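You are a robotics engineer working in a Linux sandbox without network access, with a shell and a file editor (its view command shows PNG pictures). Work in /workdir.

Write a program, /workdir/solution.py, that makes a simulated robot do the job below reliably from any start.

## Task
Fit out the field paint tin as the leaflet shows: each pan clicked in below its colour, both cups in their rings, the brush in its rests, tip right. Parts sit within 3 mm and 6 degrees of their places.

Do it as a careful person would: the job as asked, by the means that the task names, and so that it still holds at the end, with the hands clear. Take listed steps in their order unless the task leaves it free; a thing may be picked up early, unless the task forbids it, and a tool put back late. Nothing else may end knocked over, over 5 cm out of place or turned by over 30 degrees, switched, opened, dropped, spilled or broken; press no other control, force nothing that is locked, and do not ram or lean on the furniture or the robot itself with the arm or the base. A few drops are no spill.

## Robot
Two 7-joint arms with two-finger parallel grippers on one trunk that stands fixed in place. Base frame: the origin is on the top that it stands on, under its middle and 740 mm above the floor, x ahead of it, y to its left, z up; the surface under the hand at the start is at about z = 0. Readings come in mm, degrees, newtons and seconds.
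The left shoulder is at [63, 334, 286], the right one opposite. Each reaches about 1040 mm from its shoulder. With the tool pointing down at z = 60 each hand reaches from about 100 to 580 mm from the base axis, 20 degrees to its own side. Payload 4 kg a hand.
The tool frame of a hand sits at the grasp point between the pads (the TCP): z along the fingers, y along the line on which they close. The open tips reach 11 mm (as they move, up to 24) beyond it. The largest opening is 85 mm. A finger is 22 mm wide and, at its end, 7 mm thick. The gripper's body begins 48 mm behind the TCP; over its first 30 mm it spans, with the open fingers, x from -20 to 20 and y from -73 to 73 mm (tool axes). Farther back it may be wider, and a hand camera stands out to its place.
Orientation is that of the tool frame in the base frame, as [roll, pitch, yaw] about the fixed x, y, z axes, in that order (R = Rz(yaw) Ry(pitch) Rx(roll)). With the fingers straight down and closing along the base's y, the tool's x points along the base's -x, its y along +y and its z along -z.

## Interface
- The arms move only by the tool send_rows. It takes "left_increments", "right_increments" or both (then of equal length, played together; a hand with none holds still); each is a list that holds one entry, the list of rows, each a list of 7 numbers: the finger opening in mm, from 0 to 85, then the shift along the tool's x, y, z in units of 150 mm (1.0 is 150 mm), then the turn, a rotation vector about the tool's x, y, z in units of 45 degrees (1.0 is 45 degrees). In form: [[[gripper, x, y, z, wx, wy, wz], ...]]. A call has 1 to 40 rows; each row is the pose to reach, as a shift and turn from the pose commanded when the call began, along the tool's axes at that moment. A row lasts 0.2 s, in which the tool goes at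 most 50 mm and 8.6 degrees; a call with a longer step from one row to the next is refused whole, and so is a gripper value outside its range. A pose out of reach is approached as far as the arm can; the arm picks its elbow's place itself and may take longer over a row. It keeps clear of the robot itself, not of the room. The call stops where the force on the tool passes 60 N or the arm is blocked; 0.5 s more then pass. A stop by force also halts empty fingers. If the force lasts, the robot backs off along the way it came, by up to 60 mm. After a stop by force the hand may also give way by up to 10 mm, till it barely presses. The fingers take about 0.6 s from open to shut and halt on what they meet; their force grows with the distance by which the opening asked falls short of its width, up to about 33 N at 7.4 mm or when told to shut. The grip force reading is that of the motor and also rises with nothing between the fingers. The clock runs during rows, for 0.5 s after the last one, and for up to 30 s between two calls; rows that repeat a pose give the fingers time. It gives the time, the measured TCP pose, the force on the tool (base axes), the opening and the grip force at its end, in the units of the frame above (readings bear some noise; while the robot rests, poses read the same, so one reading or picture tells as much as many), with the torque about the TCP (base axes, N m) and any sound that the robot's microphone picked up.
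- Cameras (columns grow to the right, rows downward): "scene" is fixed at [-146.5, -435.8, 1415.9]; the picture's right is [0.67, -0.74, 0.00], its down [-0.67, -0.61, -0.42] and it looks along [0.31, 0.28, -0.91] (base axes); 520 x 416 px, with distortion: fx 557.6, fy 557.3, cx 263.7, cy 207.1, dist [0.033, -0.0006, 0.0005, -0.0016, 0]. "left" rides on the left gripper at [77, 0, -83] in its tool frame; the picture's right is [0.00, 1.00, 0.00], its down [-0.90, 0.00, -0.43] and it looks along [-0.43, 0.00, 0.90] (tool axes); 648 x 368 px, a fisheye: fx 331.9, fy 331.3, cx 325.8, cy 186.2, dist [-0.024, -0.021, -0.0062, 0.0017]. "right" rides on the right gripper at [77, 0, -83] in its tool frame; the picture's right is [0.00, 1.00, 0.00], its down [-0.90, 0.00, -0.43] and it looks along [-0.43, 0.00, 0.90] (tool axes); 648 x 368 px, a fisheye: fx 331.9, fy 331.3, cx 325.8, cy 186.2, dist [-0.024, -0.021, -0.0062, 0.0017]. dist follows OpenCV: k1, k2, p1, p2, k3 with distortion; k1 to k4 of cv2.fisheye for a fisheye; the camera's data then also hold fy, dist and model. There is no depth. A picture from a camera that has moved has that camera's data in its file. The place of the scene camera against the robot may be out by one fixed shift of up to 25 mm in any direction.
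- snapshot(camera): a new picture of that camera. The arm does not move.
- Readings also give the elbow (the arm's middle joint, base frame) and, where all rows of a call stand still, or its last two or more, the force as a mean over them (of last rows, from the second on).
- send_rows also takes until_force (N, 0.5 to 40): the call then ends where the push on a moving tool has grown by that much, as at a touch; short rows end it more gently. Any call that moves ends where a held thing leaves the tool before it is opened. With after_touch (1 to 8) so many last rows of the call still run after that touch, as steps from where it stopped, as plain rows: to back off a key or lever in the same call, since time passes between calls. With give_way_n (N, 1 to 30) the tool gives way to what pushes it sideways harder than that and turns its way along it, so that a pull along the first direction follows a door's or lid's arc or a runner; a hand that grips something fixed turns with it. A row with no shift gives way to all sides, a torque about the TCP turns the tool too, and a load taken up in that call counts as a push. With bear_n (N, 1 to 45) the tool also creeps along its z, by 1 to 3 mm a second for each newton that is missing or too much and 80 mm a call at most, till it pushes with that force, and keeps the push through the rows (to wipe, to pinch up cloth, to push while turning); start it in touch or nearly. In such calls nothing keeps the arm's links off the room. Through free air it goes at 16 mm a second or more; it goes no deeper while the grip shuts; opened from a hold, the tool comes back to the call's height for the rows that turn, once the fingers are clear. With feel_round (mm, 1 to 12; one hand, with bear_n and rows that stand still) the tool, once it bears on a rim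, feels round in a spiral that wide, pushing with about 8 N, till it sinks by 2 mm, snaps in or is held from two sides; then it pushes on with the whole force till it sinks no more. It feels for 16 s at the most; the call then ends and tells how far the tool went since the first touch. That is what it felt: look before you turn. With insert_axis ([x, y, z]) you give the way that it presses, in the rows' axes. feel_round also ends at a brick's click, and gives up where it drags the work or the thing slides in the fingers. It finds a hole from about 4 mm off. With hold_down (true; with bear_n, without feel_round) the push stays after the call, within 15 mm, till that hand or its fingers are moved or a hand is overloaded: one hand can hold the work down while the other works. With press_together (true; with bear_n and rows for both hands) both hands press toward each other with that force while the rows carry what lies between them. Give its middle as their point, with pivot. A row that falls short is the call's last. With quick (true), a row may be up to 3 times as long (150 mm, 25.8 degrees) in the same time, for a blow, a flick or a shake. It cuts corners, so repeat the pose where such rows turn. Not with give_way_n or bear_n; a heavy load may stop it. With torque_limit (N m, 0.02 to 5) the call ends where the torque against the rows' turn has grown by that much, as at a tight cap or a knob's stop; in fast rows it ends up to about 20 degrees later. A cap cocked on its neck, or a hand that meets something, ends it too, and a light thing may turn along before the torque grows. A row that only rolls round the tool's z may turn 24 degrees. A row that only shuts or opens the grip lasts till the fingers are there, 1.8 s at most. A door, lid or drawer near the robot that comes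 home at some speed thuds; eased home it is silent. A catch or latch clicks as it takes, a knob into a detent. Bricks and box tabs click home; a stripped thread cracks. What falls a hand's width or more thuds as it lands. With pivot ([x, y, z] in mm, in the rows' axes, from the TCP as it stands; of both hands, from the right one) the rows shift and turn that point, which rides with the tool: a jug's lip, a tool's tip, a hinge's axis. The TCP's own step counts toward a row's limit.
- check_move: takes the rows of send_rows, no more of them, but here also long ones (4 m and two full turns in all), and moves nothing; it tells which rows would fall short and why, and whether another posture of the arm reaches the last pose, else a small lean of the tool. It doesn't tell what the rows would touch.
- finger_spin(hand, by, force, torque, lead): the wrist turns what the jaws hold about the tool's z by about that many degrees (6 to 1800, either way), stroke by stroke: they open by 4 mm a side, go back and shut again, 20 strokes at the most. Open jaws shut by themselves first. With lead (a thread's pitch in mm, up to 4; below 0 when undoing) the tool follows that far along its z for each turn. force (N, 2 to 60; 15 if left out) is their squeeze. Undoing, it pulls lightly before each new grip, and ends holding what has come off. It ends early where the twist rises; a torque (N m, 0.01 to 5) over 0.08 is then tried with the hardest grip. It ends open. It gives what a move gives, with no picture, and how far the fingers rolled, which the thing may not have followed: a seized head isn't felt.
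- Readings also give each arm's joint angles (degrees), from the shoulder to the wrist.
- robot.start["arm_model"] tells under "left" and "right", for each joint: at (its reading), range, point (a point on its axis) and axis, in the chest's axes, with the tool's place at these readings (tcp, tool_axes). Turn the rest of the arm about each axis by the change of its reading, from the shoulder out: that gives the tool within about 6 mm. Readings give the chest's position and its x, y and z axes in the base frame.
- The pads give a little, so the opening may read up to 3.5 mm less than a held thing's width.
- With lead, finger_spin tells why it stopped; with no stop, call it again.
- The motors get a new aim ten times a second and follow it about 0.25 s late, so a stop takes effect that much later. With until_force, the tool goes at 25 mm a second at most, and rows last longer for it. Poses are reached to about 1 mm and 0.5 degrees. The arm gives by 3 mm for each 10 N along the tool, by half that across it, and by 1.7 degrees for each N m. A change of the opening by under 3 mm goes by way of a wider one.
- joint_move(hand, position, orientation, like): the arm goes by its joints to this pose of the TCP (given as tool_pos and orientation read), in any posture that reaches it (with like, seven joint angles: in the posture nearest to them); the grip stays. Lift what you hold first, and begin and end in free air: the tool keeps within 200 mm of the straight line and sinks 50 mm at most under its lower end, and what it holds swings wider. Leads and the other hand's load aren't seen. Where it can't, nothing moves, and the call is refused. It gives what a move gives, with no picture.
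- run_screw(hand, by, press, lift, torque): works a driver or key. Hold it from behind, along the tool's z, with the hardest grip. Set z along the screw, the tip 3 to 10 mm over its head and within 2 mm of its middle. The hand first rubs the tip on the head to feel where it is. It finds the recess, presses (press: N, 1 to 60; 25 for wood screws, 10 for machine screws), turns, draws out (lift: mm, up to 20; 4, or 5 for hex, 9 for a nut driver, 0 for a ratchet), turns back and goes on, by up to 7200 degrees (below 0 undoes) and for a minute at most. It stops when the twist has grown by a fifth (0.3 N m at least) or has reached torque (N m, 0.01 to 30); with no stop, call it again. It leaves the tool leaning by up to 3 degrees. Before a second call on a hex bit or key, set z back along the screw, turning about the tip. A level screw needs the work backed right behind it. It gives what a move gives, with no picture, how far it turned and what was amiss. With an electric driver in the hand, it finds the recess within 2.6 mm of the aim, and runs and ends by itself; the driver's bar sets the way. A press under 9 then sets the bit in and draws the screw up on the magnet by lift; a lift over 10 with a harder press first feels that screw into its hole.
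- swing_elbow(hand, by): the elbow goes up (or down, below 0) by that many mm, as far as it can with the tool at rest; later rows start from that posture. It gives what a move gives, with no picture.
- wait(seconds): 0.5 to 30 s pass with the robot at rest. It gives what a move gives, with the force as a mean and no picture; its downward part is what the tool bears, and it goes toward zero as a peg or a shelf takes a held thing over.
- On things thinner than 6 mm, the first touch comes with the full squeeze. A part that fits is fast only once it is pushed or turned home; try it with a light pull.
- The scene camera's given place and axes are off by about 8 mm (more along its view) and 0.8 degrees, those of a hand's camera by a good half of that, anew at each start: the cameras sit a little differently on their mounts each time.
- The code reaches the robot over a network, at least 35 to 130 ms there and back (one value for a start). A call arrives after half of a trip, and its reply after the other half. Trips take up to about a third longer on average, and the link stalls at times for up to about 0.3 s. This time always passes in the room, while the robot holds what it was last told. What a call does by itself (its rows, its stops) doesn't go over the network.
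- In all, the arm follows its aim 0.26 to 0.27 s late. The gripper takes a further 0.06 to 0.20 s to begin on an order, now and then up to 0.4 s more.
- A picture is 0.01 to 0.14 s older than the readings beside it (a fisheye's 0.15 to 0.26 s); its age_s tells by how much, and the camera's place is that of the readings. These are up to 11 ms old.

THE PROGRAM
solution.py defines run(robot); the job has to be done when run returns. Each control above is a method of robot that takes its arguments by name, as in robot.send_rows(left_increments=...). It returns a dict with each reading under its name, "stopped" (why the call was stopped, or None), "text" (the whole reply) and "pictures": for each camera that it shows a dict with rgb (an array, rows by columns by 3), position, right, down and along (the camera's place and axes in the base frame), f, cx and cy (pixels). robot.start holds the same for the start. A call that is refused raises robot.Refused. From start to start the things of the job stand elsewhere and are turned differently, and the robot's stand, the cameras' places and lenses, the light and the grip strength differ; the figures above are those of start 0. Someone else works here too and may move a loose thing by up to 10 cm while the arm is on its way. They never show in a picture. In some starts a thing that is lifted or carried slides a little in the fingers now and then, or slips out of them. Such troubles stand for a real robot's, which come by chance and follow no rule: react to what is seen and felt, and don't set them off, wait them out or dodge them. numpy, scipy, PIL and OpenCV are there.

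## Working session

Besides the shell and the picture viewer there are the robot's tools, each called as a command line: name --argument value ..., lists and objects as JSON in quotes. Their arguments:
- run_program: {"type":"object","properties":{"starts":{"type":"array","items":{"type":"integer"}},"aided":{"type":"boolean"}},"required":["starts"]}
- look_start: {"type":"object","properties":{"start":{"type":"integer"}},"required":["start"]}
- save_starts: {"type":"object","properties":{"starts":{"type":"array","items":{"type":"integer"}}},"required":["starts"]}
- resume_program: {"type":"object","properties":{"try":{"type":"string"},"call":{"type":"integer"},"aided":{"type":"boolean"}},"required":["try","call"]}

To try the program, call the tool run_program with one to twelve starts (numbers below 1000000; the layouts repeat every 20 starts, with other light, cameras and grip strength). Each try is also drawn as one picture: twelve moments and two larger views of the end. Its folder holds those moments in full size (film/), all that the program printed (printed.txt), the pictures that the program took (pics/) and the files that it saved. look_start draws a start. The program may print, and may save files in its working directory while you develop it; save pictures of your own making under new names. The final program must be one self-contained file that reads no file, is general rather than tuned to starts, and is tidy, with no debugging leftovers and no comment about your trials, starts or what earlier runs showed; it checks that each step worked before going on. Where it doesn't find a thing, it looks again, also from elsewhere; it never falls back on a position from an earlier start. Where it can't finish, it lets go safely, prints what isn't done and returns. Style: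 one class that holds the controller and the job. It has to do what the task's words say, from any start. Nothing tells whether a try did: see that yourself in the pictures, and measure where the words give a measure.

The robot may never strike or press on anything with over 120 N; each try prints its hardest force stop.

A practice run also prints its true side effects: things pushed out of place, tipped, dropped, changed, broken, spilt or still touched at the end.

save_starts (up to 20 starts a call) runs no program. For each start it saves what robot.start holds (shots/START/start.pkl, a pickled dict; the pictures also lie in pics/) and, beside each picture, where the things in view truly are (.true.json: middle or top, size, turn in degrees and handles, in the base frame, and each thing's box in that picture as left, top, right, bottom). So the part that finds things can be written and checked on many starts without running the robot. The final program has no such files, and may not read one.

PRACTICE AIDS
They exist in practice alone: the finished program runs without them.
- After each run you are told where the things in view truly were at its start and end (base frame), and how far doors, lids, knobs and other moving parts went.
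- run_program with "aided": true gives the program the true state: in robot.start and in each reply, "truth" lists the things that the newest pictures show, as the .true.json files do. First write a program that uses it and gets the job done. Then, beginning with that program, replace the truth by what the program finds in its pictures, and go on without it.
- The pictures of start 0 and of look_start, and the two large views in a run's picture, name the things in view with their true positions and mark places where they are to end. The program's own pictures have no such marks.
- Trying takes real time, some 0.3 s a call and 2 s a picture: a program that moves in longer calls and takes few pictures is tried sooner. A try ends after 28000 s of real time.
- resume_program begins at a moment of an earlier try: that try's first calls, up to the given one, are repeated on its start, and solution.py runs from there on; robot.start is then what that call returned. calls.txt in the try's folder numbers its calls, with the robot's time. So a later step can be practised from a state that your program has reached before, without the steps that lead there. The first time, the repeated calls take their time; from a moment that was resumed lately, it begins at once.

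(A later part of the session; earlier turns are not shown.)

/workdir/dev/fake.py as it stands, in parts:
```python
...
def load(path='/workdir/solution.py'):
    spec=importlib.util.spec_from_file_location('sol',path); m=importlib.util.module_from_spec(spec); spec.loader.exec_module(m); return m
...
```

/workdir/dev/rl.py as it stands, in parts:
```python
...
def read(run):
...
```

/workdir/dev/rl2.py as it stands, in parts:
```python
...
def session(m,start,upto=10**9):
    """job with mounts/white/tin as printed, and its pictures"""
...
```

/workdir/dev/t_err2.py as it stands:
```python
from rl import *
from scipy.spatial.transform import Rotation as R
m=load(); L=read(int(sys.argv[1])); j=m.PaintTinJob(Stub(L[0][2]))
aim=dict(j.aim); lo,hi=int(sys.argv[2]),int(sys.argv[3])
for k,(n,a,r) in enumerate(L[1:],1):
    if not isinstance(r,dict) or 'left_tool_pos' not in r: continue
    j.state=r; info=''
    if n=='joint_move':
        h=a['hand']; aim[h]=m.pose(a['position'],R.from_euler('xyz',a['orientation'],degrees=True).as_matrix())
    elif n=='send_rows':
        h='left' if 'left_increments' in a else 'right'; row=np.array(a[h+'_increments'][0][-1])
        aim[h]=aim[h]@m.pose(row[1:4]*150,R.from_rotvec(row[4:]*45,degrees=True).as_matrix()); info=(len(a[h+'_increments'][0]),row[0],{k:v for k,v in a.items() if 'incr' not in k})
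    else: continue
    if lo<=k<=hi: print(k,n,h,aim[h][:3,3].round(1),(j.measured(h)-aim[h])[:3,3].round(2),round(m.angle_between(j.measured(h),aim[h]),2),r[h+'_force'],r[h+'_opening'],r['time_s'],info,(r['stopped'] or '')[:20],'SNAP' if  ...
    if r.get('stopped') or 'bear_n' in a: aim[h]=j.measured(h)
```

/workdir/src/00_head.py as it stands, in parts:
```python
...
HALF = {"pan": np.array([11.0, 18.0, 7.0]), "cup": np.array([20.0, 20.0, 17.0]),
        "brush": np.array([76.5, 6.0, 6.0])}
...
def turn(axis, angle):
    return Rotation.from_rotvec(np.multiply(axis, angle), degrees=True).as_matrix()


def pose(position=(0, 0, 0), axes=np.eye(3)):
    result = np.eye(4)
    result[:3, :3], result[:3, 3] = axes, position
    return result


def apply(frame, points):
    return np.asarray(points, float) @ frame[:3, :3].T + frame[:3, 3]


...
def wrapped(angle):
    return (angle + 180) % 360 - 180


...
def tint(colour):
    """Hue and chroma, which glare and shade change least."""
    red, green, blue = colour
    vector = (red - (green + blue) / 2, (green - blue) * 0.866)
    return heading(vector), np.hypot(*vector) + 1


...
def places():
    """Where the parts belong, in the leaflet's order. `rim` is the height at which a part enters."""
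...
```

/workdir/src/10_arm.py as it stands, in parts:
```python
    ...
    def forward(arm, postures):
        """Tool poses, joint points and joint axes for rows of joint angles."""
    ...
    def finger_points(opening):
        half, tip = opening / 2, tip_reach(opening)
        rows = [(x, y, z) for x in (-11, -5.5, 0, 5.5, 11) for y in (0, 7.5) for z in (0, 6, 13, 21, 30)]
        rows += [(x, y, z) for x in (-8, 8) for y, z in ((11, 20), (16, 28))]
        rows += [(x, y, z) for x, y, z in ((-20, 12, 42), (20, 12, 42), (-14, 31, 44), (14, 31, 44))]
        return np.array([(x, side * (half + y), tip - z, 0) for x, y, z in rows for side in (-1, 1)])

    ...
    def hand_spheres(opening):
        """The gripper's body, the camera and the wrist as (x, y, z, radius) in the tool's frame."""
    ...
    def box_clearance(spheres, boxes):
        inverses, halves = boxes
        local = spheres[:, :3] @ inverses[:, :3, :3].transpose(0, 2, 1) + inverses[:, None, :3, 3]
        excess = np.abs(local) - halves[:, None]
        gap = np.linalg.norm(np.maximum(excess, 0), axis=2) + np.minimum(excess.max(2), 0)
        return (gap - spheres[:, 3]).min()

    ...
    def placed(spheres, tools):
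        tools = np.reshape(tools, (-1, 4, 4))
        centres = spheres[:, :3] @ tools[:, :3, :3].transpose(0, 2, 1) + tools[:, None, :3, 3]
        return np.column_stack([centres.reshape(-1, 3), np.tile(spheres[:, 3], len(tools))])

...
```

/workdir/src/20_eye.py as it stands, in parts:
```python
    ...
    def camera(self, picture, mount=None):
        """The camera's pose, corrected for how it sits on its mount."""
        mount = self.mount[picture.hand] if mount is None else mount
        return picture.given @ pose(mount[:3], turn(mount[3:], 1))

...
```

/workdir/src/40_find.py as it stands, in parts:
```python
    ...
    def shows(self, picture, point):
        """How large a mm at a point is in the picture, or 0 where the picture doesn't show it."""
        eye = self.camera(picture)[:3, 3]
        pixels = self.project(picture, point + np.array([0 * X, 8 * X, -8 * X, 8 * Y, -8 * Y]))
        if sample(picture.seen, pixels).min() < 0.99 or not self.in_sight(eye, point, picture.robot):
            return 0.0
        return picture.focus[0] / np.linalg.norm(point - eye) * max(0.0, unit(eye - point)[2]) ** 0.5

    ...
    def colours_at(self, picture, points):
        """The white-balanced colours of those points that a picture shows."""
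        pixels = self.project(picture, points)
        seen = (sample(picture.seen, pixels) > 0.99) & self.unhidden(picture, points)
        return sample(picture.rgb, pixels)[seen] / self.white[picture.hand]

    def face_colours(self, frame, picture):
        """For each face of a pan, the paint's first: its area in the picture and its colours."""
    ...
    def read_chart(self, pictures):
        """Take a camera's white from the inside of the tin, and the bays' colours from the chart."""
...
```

View /workdir/view/a.png

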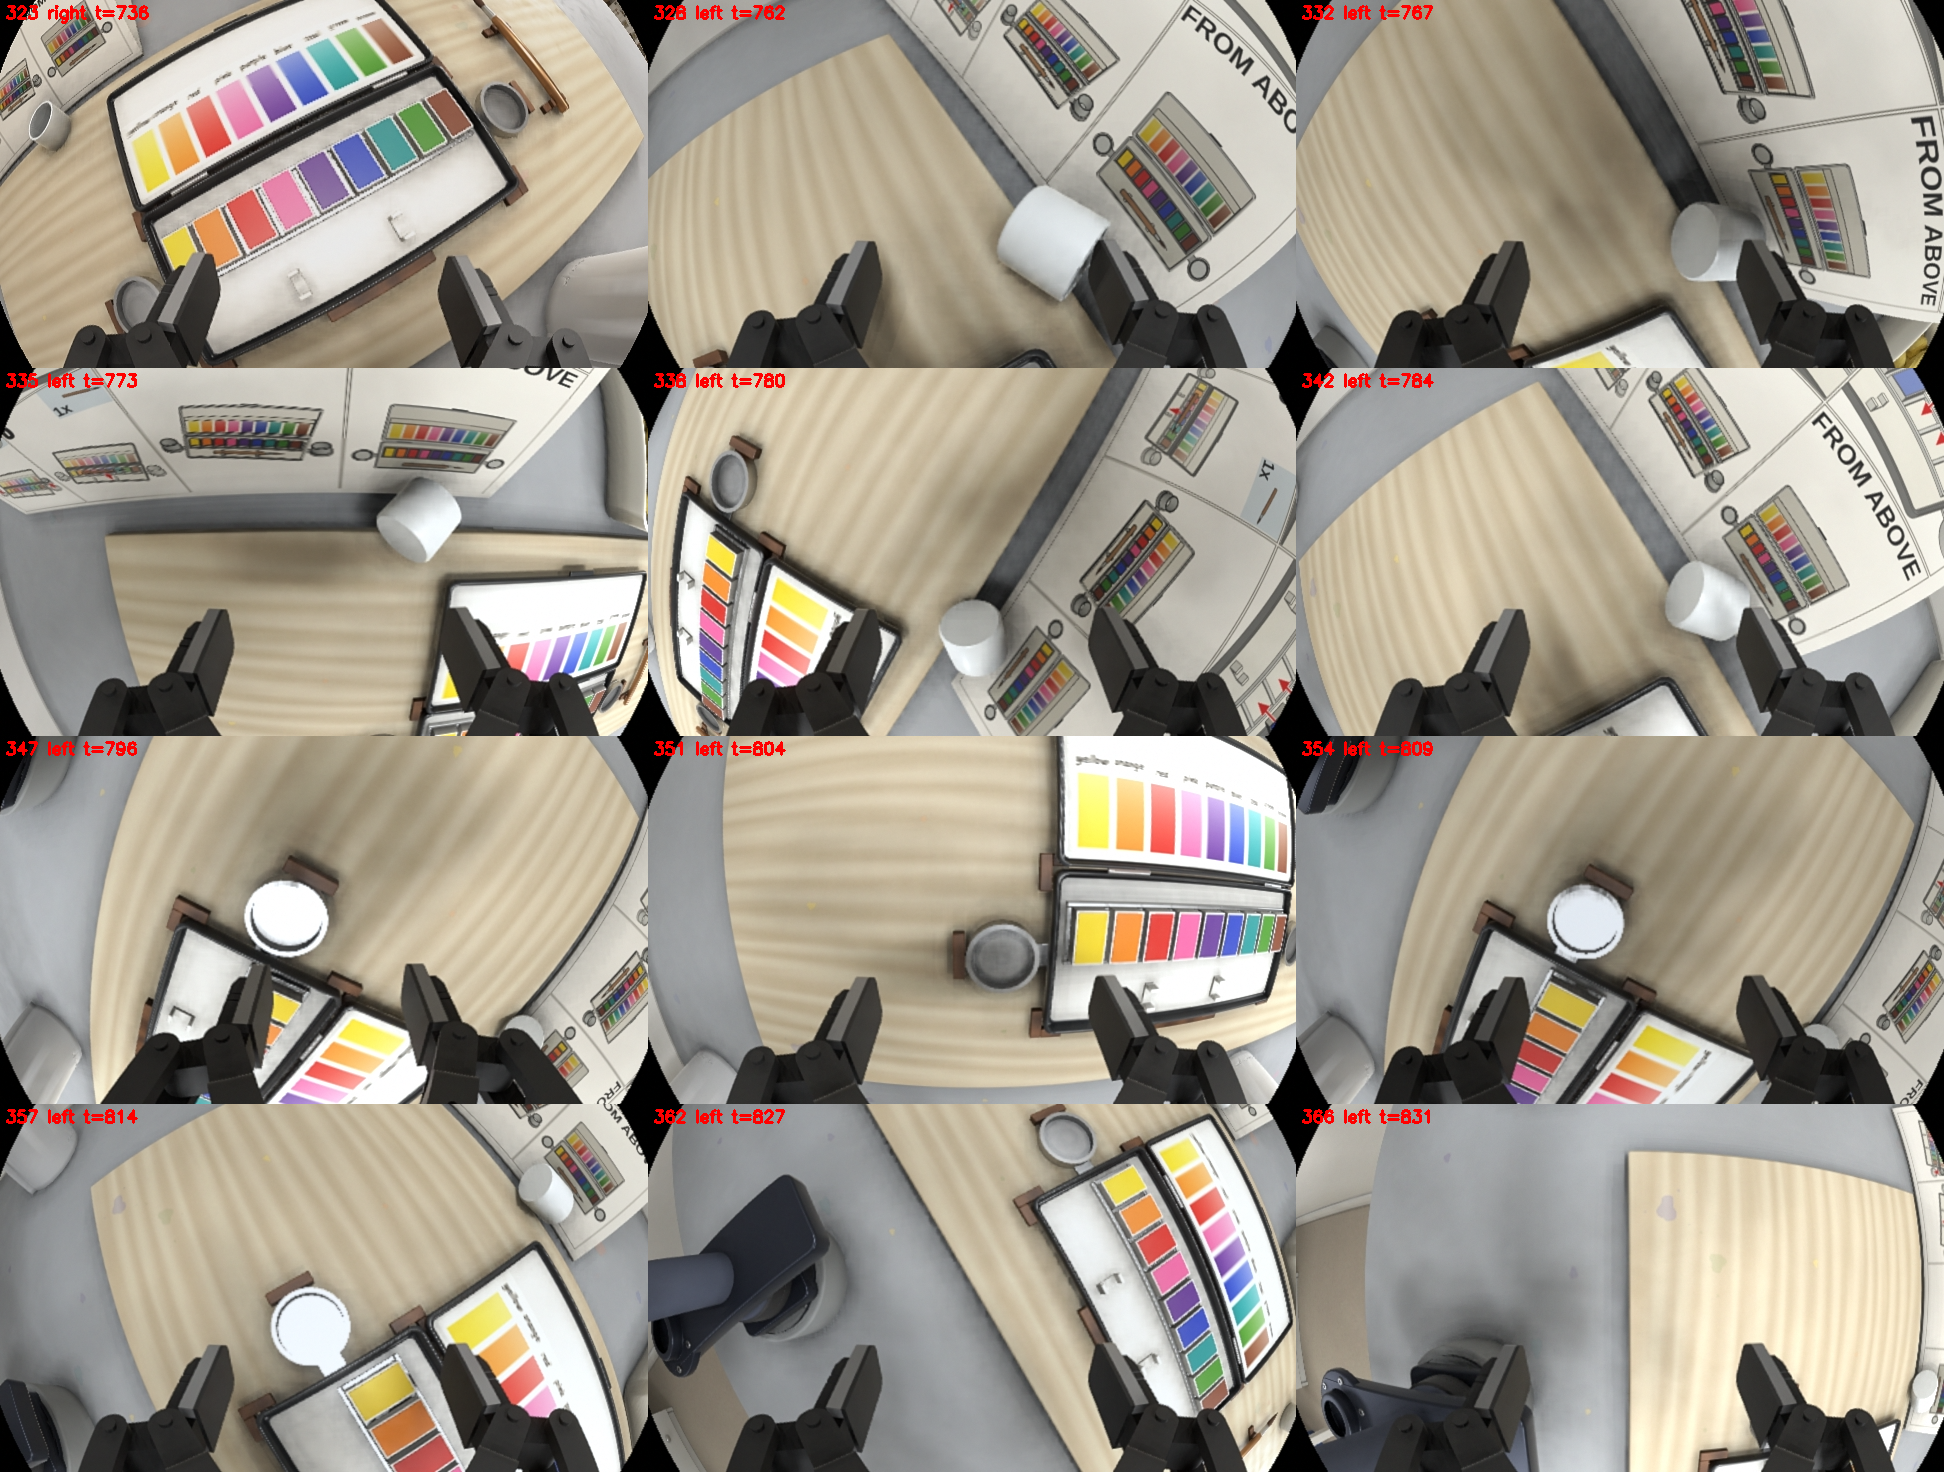

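```bash
cd /workdir/dev; python t_err2.py 114 321 333 | cut -c1-170; python - <<'EOF'
from rl2 import *
m=load(); j,P=session(m,114,335)
L=read(114)
for k in range(322,336):
    n,a,r=L[k]
    print(k,n,[ (t['centre'],t['tilt']) for t in (r.get('truth') or []) if 'cup' in t['name']][:1], [l for l in r['text'].split('\n') if 'heard' in l])
cup=m.Record(kind='cup',pose=m.pose((448,23,35)))
q=[np.array(L[k][2]['left_joint angles']) for k in (324,325,326,327)]
for a,b in zip(q,q[1:]):
    T=j.forward(j.arms['left'],np.linspace(a,b,30))[0]
    S=np.vstack([j.finger_points(85),j.hand_spheres(85)])
    print([round(j.box_clearance(j.placed(S,t),(np.linalg.inv([cup.pose]),m.HALF['cup'][None]))) for t in T[::3]])
EOF
```

```text
321 joint_move right [ 212.  -149.9  125.2] [-0.2  -0.13 -0.44] 0.22 [-0.5, 0.2, -0.4] 85.5 735.5   
322 send_rows right [ 212.  -149.9  125.2] [-0.1  -0.13 -0.34] 0.22 [1.0, 0.6, 0.8] 85.5 736.4 (1, np.float64(85.0), {})  
324 joint_move right [ 370. -620.  230.] [-0.3 -0.1  0.1] 0.37 [0.0, 0.6, 0.7] 85.5 749.9   
325 joint_move left [422.1 -20.2  56.3] [ 0.15 -0.09  0.41] 0.2 [0.4, -0.4, 1.0] 43.8 759.9   
326 send_rows left [422.1 -20.2  56.3] [ 0.15 -0.09  0.31] 0.25 [0.4, 0.2, 1.1] 85.1 761.3 (2, np.float64(85.0), {})  
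327 send_rows left [422.1 -20.2  56.3] [ 0.05 -0.09  0.31] 0.25 [-0.4, -0.1, 0.0] 85.1 762.1 (1, np.float64(85.0), {})  
329 joint_move left [425.4   1.6  81.1] [ 0.23 -0.08  0.39] 0.2 [-0.8, -0.3, 0.5] 85.1 764.0   
330 joint_move left [436.4   4.7  85.9] [-0.21 -0.16  0.17] 0.29 [0.5, -0.2, 0.1] 85.1 765.8   
331 send_rows left [436.4   4.7  85.9] [ 0.09 -0.16  0.07] 0.29 [1.1, -0.8, -0.1] 85.1 766.7 (1, np.float64(85.0), {})  
333 joint_move left [439.   23.2 122.7] [0.26 0.29 0.22] 0.28 [0.3, 1.1, 0.2] 85.1 772.0   
322 send_rows [([448.0, 23.0, 35.0], 0)] []
323 snapshot [([448.0, 23.0, 35.0], 0)] []
324 joint_move [([448.0, 23.0, 35.0], 0)] []
325 joint_move [([453.0, -9.0, 41.0], 72)] []
326 send_rows [([458.0, -18.0, 40.0], 80)] []
327 send_rows [([458.0, -18.0, 40.0], 80)] []
328 snapshot [([458.0, -18.0, 40.0], 80)] []
329 joint_move [([459.0, -12.0, 42.0], 63)] []
330 joint_move [([470.0, -27.0, 35.0], 113)] []
331 send_rows [([470.0, -27.0, 35.0], 113)] []
332 snapshot [([470.0, -27.0, 35.0], 113)] []
333 joint_move [([470.0, -27.0, 35.0], 113)] []
334 send_rows [([470.0, -27.0, 35.0], 113)] []
335 snapshot [([470.0, -27.0, 35.0], 113)] []
[273, 241, 207, 173, 139, 102, 63, 27, 10, 14]
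[32, 32, 32, 32, 32, 32, 32, 32, 32, 32]
[32, 32, 32, 32, 32, 32, 32, 32, 32, 32]
```

```bash
cd /workdir/dev; python - <<'EOF'
from rl2 import *
m=load(); j,P=session(m,114,335)
L=read(114)
cup=m.Record(kind='cup',pose=m.pose((448,23,35)))
a,b=[np.array(L[k][2]['left_joint angles']) for k in (324,325)]
T=j.forward(j.arms['left'],np.linspace(a,b,41))[0]
S=np.vstack([j.finger_points(43.8),j.hand_spheres(43.8)])
print([round(j.box_clearance(j.placed(S,t),(np.linalg.inv([cup.pose]),m.HALF['cup'][None]))) for t in T[28:]])
L=read('/workdir/runs/008_start112')
for k,(n,a,r) in enumerate(L):
    if n=='joint_move' and isinstance(r,dict) and r['stopped']:
        h=a['hand']; prev=[x[2] for x in L[:k] if isinstance(x[2],dict) and h+'_joint angles' in x[2]][-1]
        q0=np.array(prev[h+'_joint angles']); q=np.array(r[h+'_joint angles']); g=np.array(a['like'])
        print(k,(g-q0).round(1),((q-q0)/(g-q0)).round(2))
EOF
```

```text
[50, 41, 31, 22, 13, 8, 4, 0, -4, -4, 0, 6, 13]
387 [-27.1 -17.8  -1.5  36.8   1.2 -19.   -4.8] [ 0.87  1.01 -1.73  1.01 -1.1   1.01  0.44]
689 [-62.3   2.4   0.1  -5.   -0.1   2.4  32.7] [ 0.11  0.12 16.    0.12 11.92  0.12  0.17]
836 [ 61.2  -2.6  -1.3   5.2   0.7  -2.7 -33.4] [ 0.58  0.54 -0.15  0.56 -0.14  0.48  0.56]
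1041 [-46.2 -20.9  -1.5  44.3   1.5 -23.3  14.5] [ 0.37  0.37 -0.    0.37  0.13  0.38  0.41]
```

```bash
cd /workdir/dev; cat > moves.py <<'EOF'
"""List part moves while no hand holds them, and slips."""
import pickle,sys,glob,numpy as np
for run in sys.argv[1:]:
    f=open(run+'/log.pkl','rb'); k=-1; last={}; st=None; print('==',run); cups=[]
    while True:
        try: n,a,r=pickle.load(f)
        except EOFError: break
        k+=1
        if not isinstance(r,dict): continue
        prev=st
        if 'left_tool_pos' in r: st=r
        heard=[l for l in r.get('text','').split('\n') if 'heard' in l and 'snap' not in l]
        if heard or r.get('stopped') and 'as much as was asked' not in r['stopped']: print('  ',k,n,st['time_s'],heard,(r.get('stopped') or '')[:90])
        for t in r.get('truth') or []:
            name=t['name']
            if not any(w in name for w in('paint pan','cup','brush')): continue
            c=np.array(t['centre'])
            if 'cup' in name:
                if not cups or len(cups)<2 and np.linalg.norm(cups[0]-c)>150: cups.append(c)
                i=int(np.argmin([np.linalg.norm(c-x) for x in cups])); cups[i]=c; name+=str(i)
            def held(s,c): return any(np.linalg.norm(np.array(s[h+'_tool_pos'])-c)<48 and s[h+'_grip_force']>8 and s[h+'_opening']>5 for h in('left','right'))
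            h=held(st,c)
            if name in last:
                c0,h0,k0,t0=last[name]
                if np.linalg.norm(c-c0)>2.5 and not h and (not h0 or np.linalg.norm(c-c0)>6):
                    print('  ',k0,'->',k,n,st['time_s'],name,c0,'->',c,'tilt',t0,t['tilt'],'was held' if h0 else 'FREE','hands',[round(np.linalg.norm(np.array(st[x+'_tool_pos'])-c0)) for x in('left','right')])
            last[name]=(c,h,k,t['tilt'])
EOF
python moves.py ../runs/009_* ../runs/007_* ../runs/008_* | cut -c1-190
```

```text
== ../runs/009_start102
   58 -> 59 joint_move 158.1 brown paint pan [260. 160.  25.] -> [196. 114.  25.] tilt 0 0 FREE hands [93, 814]
   281 send_rows 585.3 [] stopped in row 2 (left hand): it sank and bears again, or is held from two sides; the comm
== ../runs/009_start107
   375 send_rows 826.4 [] stopped in row 2 (right hand): it sank and bears again, or is held from two sides; the com
   826 send_rows 2046.3 [] stopped in row 2 (right hand): it sank and bears again, or is held from two sides; the com
   834 send_rows 2064.9 [] stopped in row 2 (right hand): it sank and bears again, or is held from two sides; the com
   833 -> 834 send_rows 2064.9 pink paint pan [ 272. -105.   29.] -> [ 270. -103.   29.] tilt 0 0 FREE hands [450, 59]
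   833 -> 834 send_rows 2064.9 purple paint pan [ 272. -131.   29.] -> [ 270. -129.   29.] tilt 0 0 FREE hands [473, 83]
   833 -> 834 send_rows 2064.9 blue paint pan [ 272. -157.   29.] -> [ 270. -155.   29.] tilt 0 0 FREE hands [496, 108]
   977 joint_move 2303.6 [] stopped (right hand): the held thing left the tool; the commanded pose is now the measured
== ../runs/009_start112
   76 -> 77 joint_move 185.2 orange paint pan [ 259. -507.   25.] -> [ 310. -478.   25.] tilt 0 0 FREE hands [826, 64]
   87 joint_move 197.3 [] stopped (right hand): the held thing left the tool; the commanded pose is now the measured
   146 send_rows 338.7 [] stopped in row 2 (left hand): it sank and bears again, or is held from two sides; the comm
== ../runs/009_start114
   324 -> 325 joint_move 759.9 water cup0 [448.  23.  35.] -> [453.  -9.  41.] tilt 0 72 FREE hands [55, 677]
   325 -> 326 send_rows 761.3 water cup0 [453.  -9.  41.] -> [458. -18.  40.] tilt 72 80 FREE hands [36, 645]
   328 -> 329 joint_move 764.0 water cup0 [458. -18.  40.] -> [459. -12.  42.] tilt 80 63 FREE hands [56, 637]
   329 -> 330 joint_move 765.8 water cup0 [459. -12.  42.] -> [470. -27.  35.] tilt 63 113 FREE hands [52, 643]
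== ../runs/007_start102
== ../runs/007_start107
   101 -> 103 joint_move 141.6 pink paint pan [340. 180.  25.] -> [423. 187.  25.] tilt 0 0 FREE hands [204, 644]
== ../runs/007_start108
== ../runs/007_start113
== ../runs/007_start114
== ../runs/007_start119
== ../runs/008_start112
   36 -> 37 joint_move 86.8 water cup0 [460. 140.  35.] -> [405.  99.  35.] tilt 0 0 FREE hands [80, 790]
   387 joint_move 622.5 [] stopped (left hand): the held thing left the tool; the commanded pose is now the measured 
   386 -> 387 joint_move 622.5 red paint pan [321. -79.  69.] -> [317. 154.  25.] tilt 0 0 was held hands [261, 567]
   689 joint_move 1061.6 [] stopped (right hand): the held thing left the tool; the commanded pose is now the measured
   688 -> 689 joint_move 1061.6 purple paint pan [ 321. -130.   66.] -> [ 331. -149.   34.] tilt 0 0 was held hands [449, 54]
   836 joint_move 1279.4 [] stopped (right hand): the held thing left the tool; the commanded pose is now the measured
   835 -> 836 joint_move 1279.4 purple paint pan [ 385. -482.   69.] -> [ 400. -430.   25.] tilt 0 0 was held hands [784, 216]
   1041 joint_move 1606.7 [] stopped (left hand): the held thing left the tool; the commanded pose is now the measured 
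   1040 -> 1041 joint_move 1606.7 teal paint pan [ 321. -182.   66.] -> [397. -73.  37.] tilt 0 0 was held hands [178, 470]
```

```bash
cd /workdir; for s in 107 112 102; do echo == $s; grep -v "^inspect\|^sits\|^  fit\|^examine" runs/009_start$s/printed.txt | sed 's/stopped in row//; s/the force on the tool changed by as.*\[/F [/; s/tool z//' | cut -c1-150 | grep -v "^plan pan 2" | grep -A1 -B1 "^press\|slipped\|fail\|no \|refus" | grep -v "^--\|^plan" | head -48; done
```

```text
== 107
tin [ 255.12 -130.04    0.09] 0.05 29.6 0.98
press pan 1 [-0.75  0.81 -0.07] [-0.2, 0.1, 0.7]  12 (left hand): F ['heard: snap']
confirm pan [ 0.2 -0.  -0.1] 0.5 -2.2 0.34
confirm pan [0.3 0.1 0. ] 0.2 10.8 0.93
refused left [258. 176. 105.] it found no way there; nothing moved
confirm pan [-0.  -0.3  0. ] 0.7 10.7 0.93
tin [ 254.95 -130.07    0.09] 0.14 72.9 0.99
press pan 4 [ 0.1   0.08 -0.21] [-0.1, -0.5, 0.3]  12 (left hand): F ['heard: snap']
tin [ 254.89 -130.05    0.1 ] 0.01 76.4 0.99
press pan 5 [ 0.86 -0.95  0.11] [-0.3, 0.4, 1.2]  11 (right hand): F ['heard: snap']
tin [ 254.65 -130.      0.1 ] 0.09 79.4 0.99
press pan 6 [ 0.62 -0.17  0.11] [0.6, -0.4, 5.9]  ['heard: snap']
tin [ 255.3  -129.55    0.09] -0.02 68.4 0.99
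press pan 8 [-0.42 -0.6   5.02] [0.5, -0.4, 0.6]  9 (right hand): F []
press pan 8 [0.58 1.6  0.12] [-1.2, -0.9, -0.8]  2 (right hand): it sank and bears again, or is held fro ['the right tool went since the first touch: 
tin [ 255.73 -129.55    0.1 ] 0.12 62.4 0.99
press pan 9 [ 0.17  0.02 -0.36] [0.0, -1.0, 4.6]  ['heard: snap']
tin [ 255.37 -129.67    0.11] 0.13 132.0 0.97
confirm pan [ 0.1  0.8 -0.1] 0.0 20.1 0.81
no plan pan 3 [[   0.5    -0.87   -0.    356.42]
 [   0.87    0.5     0.   -479.83]
 [   0.      0.      0.      1.  ]]
no plan pan 3 [[   0.5    -0.87    0.    356.39]
 [   0.87    0.5    -0.   -480.05]
tin [ 255.5  -129.63    0.11] 0.13 78.8 0.99
press pan 7 [0.02 0.44 0.07] [0.8, 0.7, 0.3]  12 (left hand): F ['heard: snap']
tin [ 255.51 -129.74    0.09] 0.09 126.9 0.96
tin [ 255.33 -129.83    0.11] 0.01 73.8 0.99
press pan 2 [-0.73 -0.39  1.17] [0.6, -0.6, 0.7]  11 (right hand): F []
press pan 2 [-0.43  0.11  1.17] [0.5, -0.3, 1.8]  9 (right hand): F []
tin [ 255.06 -129.77    0.1 ] 0.06 74.0 0.99
press pan 2 [0.2  0.49 1.07] [-0.6, -0.5, 2.3]  11 (right hand): F []
press pan 2 [0.3  0.49 0.97] [-1.7, 0.4, 2.0]  10 (right hand): F []
confirm pan [-0.1 -0.4  0. ] 0.2 30.3 0.95
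tin [ 255.16 -129.77    0.1 ] 0.01 73.8 0.99
press pan 2 [ 0.37  0.2  -0.48] [-0.3, -0.6, 4.7]  []
press pan 2 [ 0.37  0.3  -0.38] [-0.9, -0.2, 2.0]  10 (right hand): F []
tin [ 255.09 -129.71    0.1 ] 0.01 73.7 0.99
press pan 2 [ 0.5  -0.14 -0.38] [0.8, -0.2, 1.0]  12 (right hand): F []
press pan 2 [ 0.5   0.06 -0.38] [-0.6, 0.4, 2.1]  10 (right hand): F []
confirm pan [-0.1  0.1 -0. ] 0.1 26.0 0.85
tin [ 255.07 -129.81    0.1 ] 0.04 73.7 0.99
press pan 2 [ 0.36  0.29 -0.04] [-0.9, -1.6, 5.2]  []
press pan 2 [0.96 0.49 0.06] [-0.7, -0.3, 0.8]  10 (right hand): F []
tin [ 255.56 -129.78    0.1 ] -0.06 74.2 0.99
press pan 2 [ 0.27  0.6  -0.14] [1.8, -0.6, 6.2]  []
press pan 2 [ 0.37  0.5  -0.04] [0.8, -1.4, 1.6]  9 (right hand): F []
confirm pan [ 0.6 -0.3  0. ] 0.3 30.4 0.97
== 112
tin [ 304.97 -129.62    0.24] -0.01 29.5 0.98
press pan 1 [0.17 0.13 0.08] [1.1, -0.6, -0.4]  12 (left hand): F ['heard: snap']
confirm pan [-0.8 -0.  -0. ] 7.0 -25.8 0.04
travel stopped stopped (right hand): the held thing left the tool; the commanded pose is now the measured one 425.2991701069171
A pan slipped out of the right hand.
confirm pan [-0.2 -0.2 -0. ] 0.2 27.9 0.9
tin [ 304.68 -129.98    0.22] -0.1 74.0 0.98
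press pan 2 [ 0.62 -0.33  2.82] [0.6, -1.1, 1.5]  10 (right hand): F ['heard: snap']
tin [ 305.5  -129.51    0.25] -0.07 55.7 0.99
press pan 3 [ 0.14 -0.12  2.  ] [0.0, -0.8, 0.6]  11 (left hand): F ['heard: snap']
tin [ 305.79 -129.76    0.26] -0.09 71.3 0.99
press pan 4 [ 0.18 -0.47  4.53] [0.7, 0.5, 0.0]  9 (left hand): F []
press pan 4 [-0.22  0.23  0.03] [0.3, 1.5, 1.9]  2 (left hand): it sank and bears again, or is held from ['the left tool went since the first touch: [
tin [ 304.68 -130.57    0.21] -0.09 78.0 0.98
press pan 5 [ 0.31 -0.13 -0.04] [-0.4, -0.1, 0.8]  12 (right hand): F ['heard: snap']
tin [ 305.26 -129.78    0.25] -0.04 77.7 0.99
press pan 6 [ 0.06 -0.03 -0.7 ] [-1.2, 1.5, 6.2]  ['heard: snap']
tin [ 305.7  -130.25    0.25] -0.05 78.3 0.99
press pan 7 [ 0.23 -0.41  2.04] [-0.7, 0.4, 0.8]  11 (left hand): F ['heard: snap']
tin [ 305.32 -130.63    0.23] -0.09 44.5 0.98
press pan 8 [-0.12  0.08 -0.28] [0.6, -0.3, 0.6]  12 (right hand): F ['heard: snap']
tin [ 305.48 -129.95    0.25] -0.06 61.7 0.99
press pan 9 [ 0.07  0.29 -0.03] [0.3, -1.4, 0.4]  12 (left hand): F ['heard: snap']
tin [ 305.41 -130.33    0.23] -0.12 125.7 0.99
tin [ 305.61 -130.21    0.25] -0.1 19.2 0.95
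press left cup [-0.52  0.1   3.93] [-0.3, 0.5, 0.9]  12 (left hand): F []
tin [ 305.34 -131.07    0.24] -0.17 16.3 0.93
press right cup [-0.93 -0.54  1.47] [-0.3, -2.2, 0.4]  13 (right hand): F []
tin [ 305.41 -129.91    0.2 ] -0.12 188.9 0.97
tin [ 305.68 -129.47    0.23] -0.12 73.2 0.99
press brush [ 0.2   0.19 -0.54] [-0.7, 0.3, 0.8]  15 (right hand): F []
tin [ 305.68 -129.83    0.21] -0.1 196.3 0.99
== 102
tin [255.47 -79.58   0.03] 0.02 26.9 0.98
press pan 1 [-0.18  0.08  0.23] [-0.4, -0.2, 1.0]  12 (left hand): F []
press pan 1 [-0.38  0.08  0.13] [0.5, 0.9, 1.9]  10 (left hand): F ['heard: snap']
confirm pan [-0.1  0.8 -0.1] 0.1 32.6 0.98
tin [255.06 -80.04   0.03] 0.02 50.9 0.96
press pan 2 [-0.29 -0.04 -0.04] [-0.9, 1.4, 6.4]  ['heard: snap']
tin [255.19 -79.88   0.04] 0.03 60.7 0.99
press pan 3 [-0.38  0.34  0.1 ] [0.2, 0.7, 0.9]  12 (left hand): F ['heard: snap']
tin [255.23 -79.82   0.04] 0.04 77.9 0.99
press pan 4 [-0.51  0.08 -0.82] [-1.0, 0.2, 0.2]  12 (left hand): F ['heard: snap']
tin [255.23 -80.12   0.02] -0.07 79.6 0.99
press pan 5 [-0.03 -0.71 -0.13] [0.6, 0.0, 0.8]  12 (right hand): F ['heard: snap']
tin [255.22 -79.89   0.04] 0.07 82.9 0.99
press pan 6 [-0.04  0.42 -0.2 ] [-0.9, -0.9, 0.6]  12 (left hand): F ['heard: snap']
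tin [255.38 -79.7    0.04] 0.05 82.6 0.99
press pan 7 [-0.07 -0.49 -0.19] [-1.0, 0.1, 5.3]  ['heard: snap']
tin [255.63 -80.05   0.01] 0.04 72.4 0.99
press pan 8 [ 0.32  0.28 -0.19] [-0.1, -1.0, -0.1]  12 (right hand): F ['heard: snap']
tin [255.93 -79.65   0.04] 0.13 63.4 0.99
press pan 9 [ 0.35 -0.19  4.55] [-0.2, 0.7, -0.7]  10 (left hand): F []
press pan 9 [-0.55  0.41  0.05] [0.6, 1.0, 1.5]  2 (left hand): it sank and bears again, or is held from ['the left tool went since the first touch: [
tin [255.65 -80.24   0.04] 0.09 125.3 0.99
tin [255.63 -79.98   0.03] 0.1 16.7 0.95
press left cup [0.55 0.26 0.11] [0.5, -0.1, 0.7]  14 (left hand): F []
tin [255.62 -80.23   0.03] 0.02 57.1 0.99
press right cup [0.09 0.27 0.32] [0.2, -0.7, 0.7]  15 (right hand): F []
tin [255.8  -79.98   0.03] 0.03 193.8 0.99
tin [255.41 -80.07   0.02] 0.04 71.0 0.99
press brush [ 0.06  0.4  -0.51] [0.5, -1.0, 0.8]  15 (right hand): F []
tin [255.41 -79.91   0.02] 0.03 194.5 0.99
```

```bash
cd /workdir; grep -v "^inspect\|^sits\|^  fit\|^examine\|^tin\|^ \[" runs/009_start107/printed.txt | sed 's/stopped in row//; s/the force on the tool changed by as.*\[/F [/; s/tool z//' | cut -c1-135 | sed -n 5,95p
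```

```text
confirm pan [ 0.3  0.5 -0. ] 0.3 31.0 0.97
press pan 1 [-0.75  0.81 -0.07] [-0.2, 0.1, 0.7]  12 (left hand): F ['heard: snap']
plan pan 2 343.4 right 1 [ 271.2 -221.6   36. ] [-0.94  0.02 -0.35]  [-0.01 -0.1  -1.  ] cost 22 50.0 [ 396. -480.   29.] [-1.  0.  0.]
confirm pan [ 0.2 -0.  -0.1] 0.5 -2.2 0.34
plan pan 3 446.6 left 1 [103.9 183.3  10.1] [-1. -0.  0.]  [-0.5   0.01 -0.87] cost 44 50.0 [415. 220.  29.] [-1.  0.  0.]
confirm pan [0.3 0.1 0. ] 0.2 10.8 0.93
refused left [258. 176. 105.] it found no way there; nothing moved
confirm pan [-0.  -0.3  0. ] 0.7 10.7 0.93
plan pan 3 528.2 left None [260.8 110.2  25. ] [-0. -0.  1.]  [ 0. -0. -1.] cost 2 50.0 [271. -78.  29.] [0. 0. 1.]
confirm pan [-0.4 -0.2  0. ] 2.6 32.0 0.98
plan pan 4 578.4 left None [340.7 179.7  25. ] [ 0. -0.  1.]  [ 0.  0. -1.] cost 3 50.0 [ 271. -104.   29.] [0. 0. 1.]
confirm pan [-0.6  0.3  0. ] 0.1 32.2 0.98
press pan 4 [ 0.1   0.08 -0.21] [-0.1, -0.5, 0.3]  12 (left hand): F ['heard: snap']
plan pan 5 611.5 right None [ 330.9 -430.1   25. ] [-0. -0.  1.]  [ 0. -0. -1.] cost 2 50.0 [ 271. -130.   29.] [0. 0. 1.]
confirm pan [-0.4 -0.8 -0. ] 0.2 30.2 0.95
press pan 5 [ 0.86 -0.95  0.11] [-0.3, 0.4, 1.2]  11 (right hand): F ['heard: snap']
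plan pan 6 652.5 left None [330.8 109.8  25. ] [-0. -0.  1.]  [ 0. -0. -1.] cost 2 50.0 [ 271. -156.   29.] [0. 0. 1.]
confirm pan [-0.4  0.2 -0. ] 0.2 32.1 0.98
press pan 6 [ 0.62 -0.17  0.11] [0.6, -0.4, 5.9]  ['heard: snap']
plan pan 7 695.1 left 1 [119.   72.   10.6] [-1.  0. -0.]  [ 0. -0. -1.] cost 51 43.0 [354. 140.  29.] [-1.  0.  0.]
confirm pan [0.2 0.5 0. ] 0.1 12.7 0.91
confirm pan [ 1.2 -1.2 -0. ] 0.3 12.1 0.9
plan pan 8 787.5 right None [ 260.8 -430.1   25.1] [0. 0. 1.]  [-0.03  0.17 -0.98] cost 16 50.0 [ 271. -208.   29.] [0. 0. 1.]
confirm pan [-0.2 -0.8 -0. ] 0.1 27.4 0.92
press pan 8 [-0.42 -0.6   5.02] [0.5, -0.4, 0.6]  9 (right hand): F []
press pan 8 [0.58 1.6  0.12] [-1.2, -0.9, -0.8]  2 (right hand): it sank and bears again, or is held fro ['the right tool went since th
plan pan 9 830.2 left None [260.4 110.   25. ] [-0. -0.  1.]  [ 0. -0. -1.] cost 2 50.0 [ 271. -234.   29.] [0. 0. 1.]
confirm pan [-0.1 -0.1 -0. ] 0.1 31.9 0.98
press pan 9 [ 0.17  0.02 -0.36] [0.0, -1.0, 4.6]  ['heard: snap']
plan pan 2 886.5 right 0 [104.  182.9   9.9] [-1. -0.  0.]  [ 0.71  0.   -0.71] cost 118 50.0 [ 356. -479.   25.] [0. 0. 1.]
confirm pan [ 0.2 -0.1  0. ] 0.3 22.9 0.96
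confirm pan [-0.6 -1.4 -0.1] 0.5 15.4 0.67
plan pan 2 941.6 left 0 [355.6 139.   29.1] [-1.  0.  0.]  [-0.35  0.61 -0.71] cost 57 50.0 [375. 161.  25.] [0. 0. 1.]
confirm pan [ 0.3 -0.5 -0.1] 0.1 21.6 0.96
confirm pan [ 0.1  0.8 -0.1] 0.0 20.1 0.81
no plan pan 3 [[   0.5    -0.87   -0.    356.42]
no plan pan 3 [[   0.5    -0.87    0.    356.39]
plan pan 7 1508.3 left None [374.9 161.4  25. ] [ 0. -0.  1.]  [-0. -0. -1.] cost 2 50.0 [ 272. -182.   29.] [0. 0. 1.]
confirm pan [ 0.2 -0.5  0.1] 0.2 31.6 0.98
press pan 7 [0.02 0.44 0.07] [0.8, 0.7, 0.3]  12 (left hand): F ['heard: snap']
plan pan 2 1591.0 left 1 [271.1 -68.4  37.2] [-0.26 -0.04 -0.96]  [-0.04  0.49 -0.87] cost 46 50.0 [355. 140.  29.] [-1.  0.  0.]
confirm pan [0.4 1.5 0.7] 7.4 -5.8 0.17
plan pan 2 1623.2 right None [ 356.4 -480.1   24.3] [0. 0. 1.]  [-0.  0. -1.] cost -1 50.0 [271. -52.  29.] [0. 0. 1.]
confirm pan [-0.1  0.   0.2] 0.6 29.9 0.94
press pan 2 [-0.73 -0.39  1.17] [0.6, -0.6, 0.7]  11 (right hand): F []
press pan 2 [-0.43  0.11  1.17] [0.5, -0.3, 1.8]  9 (right hand): F []
press pan 2 [0.2  0.49 1.07] [-0.6, -0.5, 2.3]  11 (right hand): F []
press pan 2 [0.3  0.49 0.97] [-1.7, 0.4, 2.0]  10 (right hand): F []
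confirm pan [-0.1 -0.4  0. ] 0.2 30.3 0.95
plan pan 2 1700.5 right None [ 355.4 -480.1   25.1] [ 0. -0.  1.]  [ 0.  0. -1.] cost -1 50.0 [271. -52.  29.] [0. 0. 1.]
confirm pan [ 0.  -0.1  0. ] 0.1 30.6 0.96
press pan 2 [ 0.37  0.2  -0.48] [-0.3, -0.6, 4.7]  []
press pan 2 [ 0.37  0.3  -0.38] [-0.9, -0.2, 2.0]  10 (right hand): F []
press pan 2 [ 0.5  -0.14 -0.38] [0.8, -0.2, 1.0]  12 (right hand): F []
press pan 2 [ 0.5   0.06 -0.38] [-0.6, 0.4, 2.1]  10 (right hand): F []
confirm pan [-0.1  0.1 -0. ] 0.1 26.0 0.85
plan pan 2 1753.4 right None [ 355.1 -479.6   25.1] [-0.  0.  1.]  [-0. -0. -1.] cost -1 50.0 [271. -52.  29.] [0. 0. 1.]
confirm pan [-0.  -0.1 -0. ] 0.3 30.4 0.92
press pan 2 [ 0.36  0.29 -0.04] [-0.9, -1.6, 5.2]  []
press pan 2 [0.96 0.49 0.06] [-0.7, -0.3, 0.8]  10 (right hand): F []
press pan 2 [ 0.27  0.6  -0.14] [1.8, -0.6, 6.2]  []
press pan 2 [ 0.37  0.5  -0.04] [0.8, -1.4, 1.6]  9 (right hand): F []
confirm pan [ 0.6 -0.3  0. ] 0.3 30.4 0.97
plan pan 2 1806.8 right None [ 355.8 -480.1   25.1] [ 0. -0.  1.]  [ 0.  0. -1.] cost -1 50.0 [271. -52.  29.] [0. 0. 1.]
confirm pan [-0.3 -0.2 -0.1] 0.1 32.8 0.97
press pan 2 [-0.17  0.14 -0.17] [-0.2, -0.5, 0.1]  12 (right hand): F []
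press pan 2 [-0.07  0.14 -0.17] [-0.4, -0.8, 1.5]  9 (right hand): F []
press pan 2 [ 0.1  -0.06 -0.27] [0.2, 0.0, 1.5]  12 (right hand): F []
press pan 2 [ 0.4  -0.06 -0.27] [-0.2, 0.5, 2.0]  10 (right hand): F []
confirm pan [ 0.8  0.2 -0.1] 0.3 24.9 0.82
plan pan 2 1858.8 right None [ 355.8 -479.6   25. ] [-0. -0.  1.]  [-0. -0. -1.] cost -1 50.0 [271. -52.  29.] [0. 0. 1.]
confirm pan [-0.1 -0.4  0. ] 0.2 30.5 0.96
press pan 2 [ 0.08 -0.47  1.32] [-0.1, -0.1, 1.1]  11 (right hand): F []
press pan 2 [ 0.08 -0.37  1.22] [-0.1, -1.0, 1.4]  10 (right hand): F []
press pan 2 [-0.34 -0.21  1.72] [0.6, -0.3, 1.7]  12 (right hand): F []
press pan 2 [-0.14 -0.21  1.62] [0.9, -0.8, 1.9]  10 (right hand): F []
confirm pan [ 0.9 -0.2  0. ] 0.2 30.3 0.96
plan pan 2 1910.8 right None [ 355.8 -479.8   25.1] [0. 0. 1.]  [ 0.  0. -1.] cost -1 50.0 [271. -52.  29.] [0. 0. 1.]
confirm pan [-0.3 -0.1 -0.1] 0.2 32.3 0.96
press pan 2 [ 0.31 -0.19 -0.11] [-1.1, -0.8, 1.1]  12 (right hand): F []
press pan 2 [ 0.41 -0.19 -0.11] [-1.0, -0.2, 2.5]  10 (right hand): F []
press pan 2 [-0.58 -0.43  0.09] [0.4, -0.9, 0.5]  12 (right hand): F []
press pan 2 [-0.28 -0.43  0.09] [0.4, -0.3, 1.5]  10 (right hand): F []
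confirm pan [-0.1 -0.3 -0. ] 0.3 31.1 0.97
plan pan 2 1963.1 right None [ 354.7 -479.8   25.1] [0. 0. 1.]  [ 0.  0. -1.] cost -1 50.0 [271. -51.  29.] [0. 0. 1.]
confirm pan [-0.   0.2  0.1] 0.2 30.9 0.97
press pan 2 [-0.41  0.44  0.04] [0.5, -1.8, 0.9]  12 (right hand): F []
press pan 2 [-0.41  0.44 -0.06] [0.3, -1.0, 2.2]  10 (right hand): F []
press pan 2 [-0.23  0.45  0.24] [0.0, -1.0, 1.2]  11 (right hand): F []
press pan 2 [-0.13  0.35  0.14] [-0.4, -0.2, 2.1]  10 (right hand): F []
confirm pan [-1.2 -0.3 -0. ] 0.1 29.8 0.94
```

```bash
cd /workdir/dev; cat > refus.py <<'EOF'
import pickle,sys,numpy as np
for run in sys.argv[1:]:
    f=open(run+'/log.pkl','rb'); k=-1; st=None
    while True:
        try: n,a,r=pickle.load(f)
        except EOFError: break
        k+=1
        if isinstance(r,str):
            h=a.get('hand','left'); print(run[-12:],k,n,r[:100],'\n   from',st[h+'_tool_pos'],st[h+'_orientation'],st[h+'_joint angles'],st[h+'_elbow'],'\n   to',{x:np.round(y,1).tolist() for x,y in a.items() if x!='hand'})
        elif 'left_tool_pos' in r: st=r
EOF
python refus.py ../runs/009_* ../runs/008_* | head -40; cat t_col.py | head -30; grep -n "refus" ../runs/009_start107/calls.txt | head
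```

```text
009_start107 189 joint_move REFUSED it found no way there; nothing moved 
   from [110.2, 183.2, 105.7] [179.8, -30.1, 179.4] [14.2, 25.8, -27.6, 139.6, -11.5, 41.1, 149.0] [237.2, 289.7, 665.6] 
   to {'position': [258.2, 176.3, 105.3], 'orientation': [175.0, 26.2, -33.0], 'like': [31.9, 31.0, 0.0, 116.4, -5.3, 59.0, 3.7]}
from ev import *
m=load()
names='yellow orange red pink purple blue teal green brown'.split()
D={}
for s in (102,107,108,113,114,119):
    j,P=setup(m,s); S=[p for p in P if p.tag=='survey']
    T={t['name']:t for p in P[:8] for t in p.truth}
    print(s,j.tin[:3,3],m.heading(j.tin[:3,0]))
    for k,n in enumerate(names):
        t=T.get(n+' paint pan')
        if not t or t['tilt']: continue
        V=[p for p in S if j.shows(p,np.array(t['centre']))>.9]
        if not V: continue
        f=m.pose(t['centre'],m.turn(m.Z,t['yaw']))
        for p in V[:2]:
            c=np.median(j.face_colours(f,p)[0][1],0)
            C=[q for q in P if q.tag=='cal' and q.hand==p.hand]
            sw=[np.median(m.sample(q.rgb,j.project(q,m.apply(j.tin,m.box_points(np.array([5,6,0]),3)+m.CHART+(-14,(4-k)*26,0)))),0)/j.white[p.hand] for q in (C[0],C[1])]
            D.setdefault(n,[]).append((s,p.hand[0],c.round(),sw[0].round(),sw[1].round()))
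for n in names:
    print(n)
    for r in D[n][::2]: print('  ',*r)
```

```bash
cd /workdir/dev; cat > t_col2.py <<'EOF'
from rl2 import *
m=load()
names='yellow orange red pink purple blue teal green brown'.split()
out=[]
for run in sorted(glob.glob('/workdir/runs/009_*'))+['/workdir/runs/008_start112']:
    j,P=session(m,run,420)
    sw={}
    for h in ('left','right'):
        j.read_chart([p for p in P if p.hand==h][:4]); sw[h]=np.array([b.swatch for b in j.places[:9]])
    for p in P:
        for t in p.truth or []:
            n=t['name'].split()[0]
            if 'paint pan' not in t['name'] or t['tilt']>2 or t['centre'][2]>27: continue
            c=np.array(t['centre'])
            if j.shows(p,c)<1: continue
            f=m.pose(c,m.turn(m.Z,t['yaw']))
            area,col=j.face_colours(f,p)[0]
            if area<300: continue
            col=np.median(col,0); 
            out.append((run[-12:],p.hand,p.call,names.index(n),col,area,sw,np.linalg.norm(j.camera(p)[:3,3]-c),np.median(j.colours_at(p,m.apply(f,[(x,y,-7) for x in(-17,17) for y in (-24,0,24)])),0)))
pickle.dump(out,open('cols.pkl','wb'))
EOF
python t_col2.py 2>/dev/null; python - <<'EOF'
from rl2 import *
m=load(); out=pickle.load(open('cols.pkl','rb'))
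names='yellow orange red pink purple blue teal green brown'.split()
for run in sorted(set(o[0] for o in out)):
    print(run); o0=[o for o in out if o[0]==run][0]
    for k,n in enumerate(names):
        s=''
        for h in ('left','right'):
            T=np.array([m.tint(o[4]) for o in out if o[0]==run and o[1]==h and o[3]==k])
            s+=' | %s sw %4.0f %4.0f'%(h[0],*o0[6][h][k])
            if len(T): d=m.wrapped(T[:,0]-o0[6][h][k][0]); s+=' n%2d dh %3.0f..%3.0f c %.2f..%.2f'%(len(T),d.min(),d.max(),*(np.array([T[:,1].min(),T[:,1].max()])/o0[6][h][k][1]))
        print('  %-7s'%n,s)
EOF
```

```text
008_start112
  yellow   | l sw   53  165 n 9 dh  -3..  7 c 0.77..1.09 | r sw   60  169
  orange   | l sw   30  144 | r sw   31  149 n 3 dh  -1..  3 c 0.78..0.92
  red      | l sw    3  144 n41 dh  -2..  0 c 0.72..1.20 | r sw    3  142
  pink     | l sw  -29   99 n14 dh  -0..  3 c 0.93..1.17 | r sw  -27  102
  purple   | l sw  -92   70 | r sw  -94   61 n 2 dh   0..  0 c 1.09..1.11
  blue     | l sw -128  122 n17 dh   1..  2 c 0.87..1.07 | r sw -128  100 n 2 dh   1..  2 c 1.00..1.15
  teal     | l sw -178   96 n34 dh  -2..  1 c 0.56..0.99 | r sw -178   85
  green    | l sw  105   80 | r sw  104   70 n 3 dh   1..  5 c 0.87..1.18
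  brown    | l sw   16   71 n32 dh  -5.. -4 c 0.68..0.87 | r sw   15   61
009_start102
  yellow   | l sw   53  180 n 4 dh  -3..  2 c 0.74..0.96 | r sw   56  170
  orange   | l sw   31  153 n 1 dh  -6.. -6 c 0.85..0.85 | r sw   31  151 n 2 dh  -3..  0 c 0.78..0.85
  red      | l sw    3  137 n 6 dh  -2.. -0 c 0.75..1.06 | r sw    3  137
  pink     | l sw  -28   96 n 6 dh  -2..  3 c 0.92..1.12 | r sw  -28   98
  purple   | l sw  -92   66 n 1 dh  -3.. -3 c 0.92..0.92 | r sw  -94   65 n 3 dh  -1.. -0 c 0.94..1.07
  blue     | l sw -128  112 n 5 dh   1..  2 c 0.78..1.03 | r sw -129  100
  teal     | l sw -179   93 n 2 dh  -1.. -0 c 0.57..0.70 | r sw -178   88
  green    | l sw  104   78 n 1 dh   4..  4 c 0.83..0.83 | r sw  105   72 n 4 dh   0..  5 c 0.81..1.17
  brown    | l sw   16   70 n 9 dh  -5.. -1 c 0.63..0.89 | r sw   16   61
009_start107
  yellow   | l sw   53  175 n 6 dh  -3..  1 c 0.69..1.03 | r sw   54  171
  orange   | l sw   31  148 | r sw   31  152
  red      | l sw    3  134 | r sw    3  139
  pink     | l sw  -27   90 n 6 dh   0..  3 c 0.99..1.25 | r sw  -26   99
  purple   | l sw  -91   65 | r sw  -93   55 n 3 dh  -1.. -0 c 1.06..1.31
  blue     | l sw -128  111 n 5 dh   1..  2 c 0.73..1.04 | r sw -128   99
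  teal     | l sw -179   90 | r sw -178   91
  green    | l sw  104   76 | r sw  104   76 n17 dh  -0..  4 c 0.76..1.21
  brown    | l sw   16   70 n 9 dh  -7.. -2 c 0.58..1.01 | r sw   16   66
009_start112
  yellow   | l sw   53  174 n 3 dh  -3..  0 c 0.71..0.99 | r sw   60  169
  orange   | l sw   30  153 | r sw   32  149 n 8 dh  -3..  4 c 0.67..0.97
  red      | l sw    3  143 n 5 dh  -2.. -0 c 0.71..1.07 | r sw    2  142
  pink     | l sw  -28   99 n 5 dh   1..  3 c 0.89..1.13 | r sw  -27  102
  purple   | l sw  -93   75 | r sw  -94   61 n 7 dh  -1..  2 c 0.98..1.22
  blue     | l sw -128  127 n 6 dh   1..  2 c 0.58..0.99 | r sw -129  101 n 2 dh   1..  2 c 1.00..1.15
  teal     | l sw -178   98 n 5 dh  -2..  1 c 0.65..0.82 | r sw -178   85
  green    | l sw  104   81 | r sw  105   70 n 7 dh   0..  4 c 0.87..1.33
  brown    | l sw   16   69 n 5 dh  -5.. -3 c 0.57..0.91 | r sw   16   62
009_start114
  yellow   | l sw   53  169 n 3 dh  -3..  0 c 0.72..1.01 | r sw   53  178
  orange   | l sw   30  148 | r sw   31  151 n 3 dh  -3.. -1 c 0.90..1.02
  red      | l sw    3  139 n 2 dh  -1.. -1 c 0.69..0.71 | r sw    3  139
  pink     | l sw  -28   96 n 4 dh   1..  3 c 0.89..1.14 | r sw  -27  101
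  purple   | l sw  -93   73 | r sw  -91   61 n 4 dh  -4.. -2 c 0.86..1.24
  blue     | l sw -129  126 n 4 dh   2..  3 c 0.57..0.87 | r sw -128  102
  teal     | l sw -178   99 n 2 dh  -1..  0 c 0.66..0.81 | r sw -178   86
  green    | l sw  105   81 | r sw  104   70 n 5 dh   0..  4 c 0.93..1.08
  brown    | l sw   16   67 n13 dh  -5.. -1 c 0.57..1.08 | r sw   16   61
```

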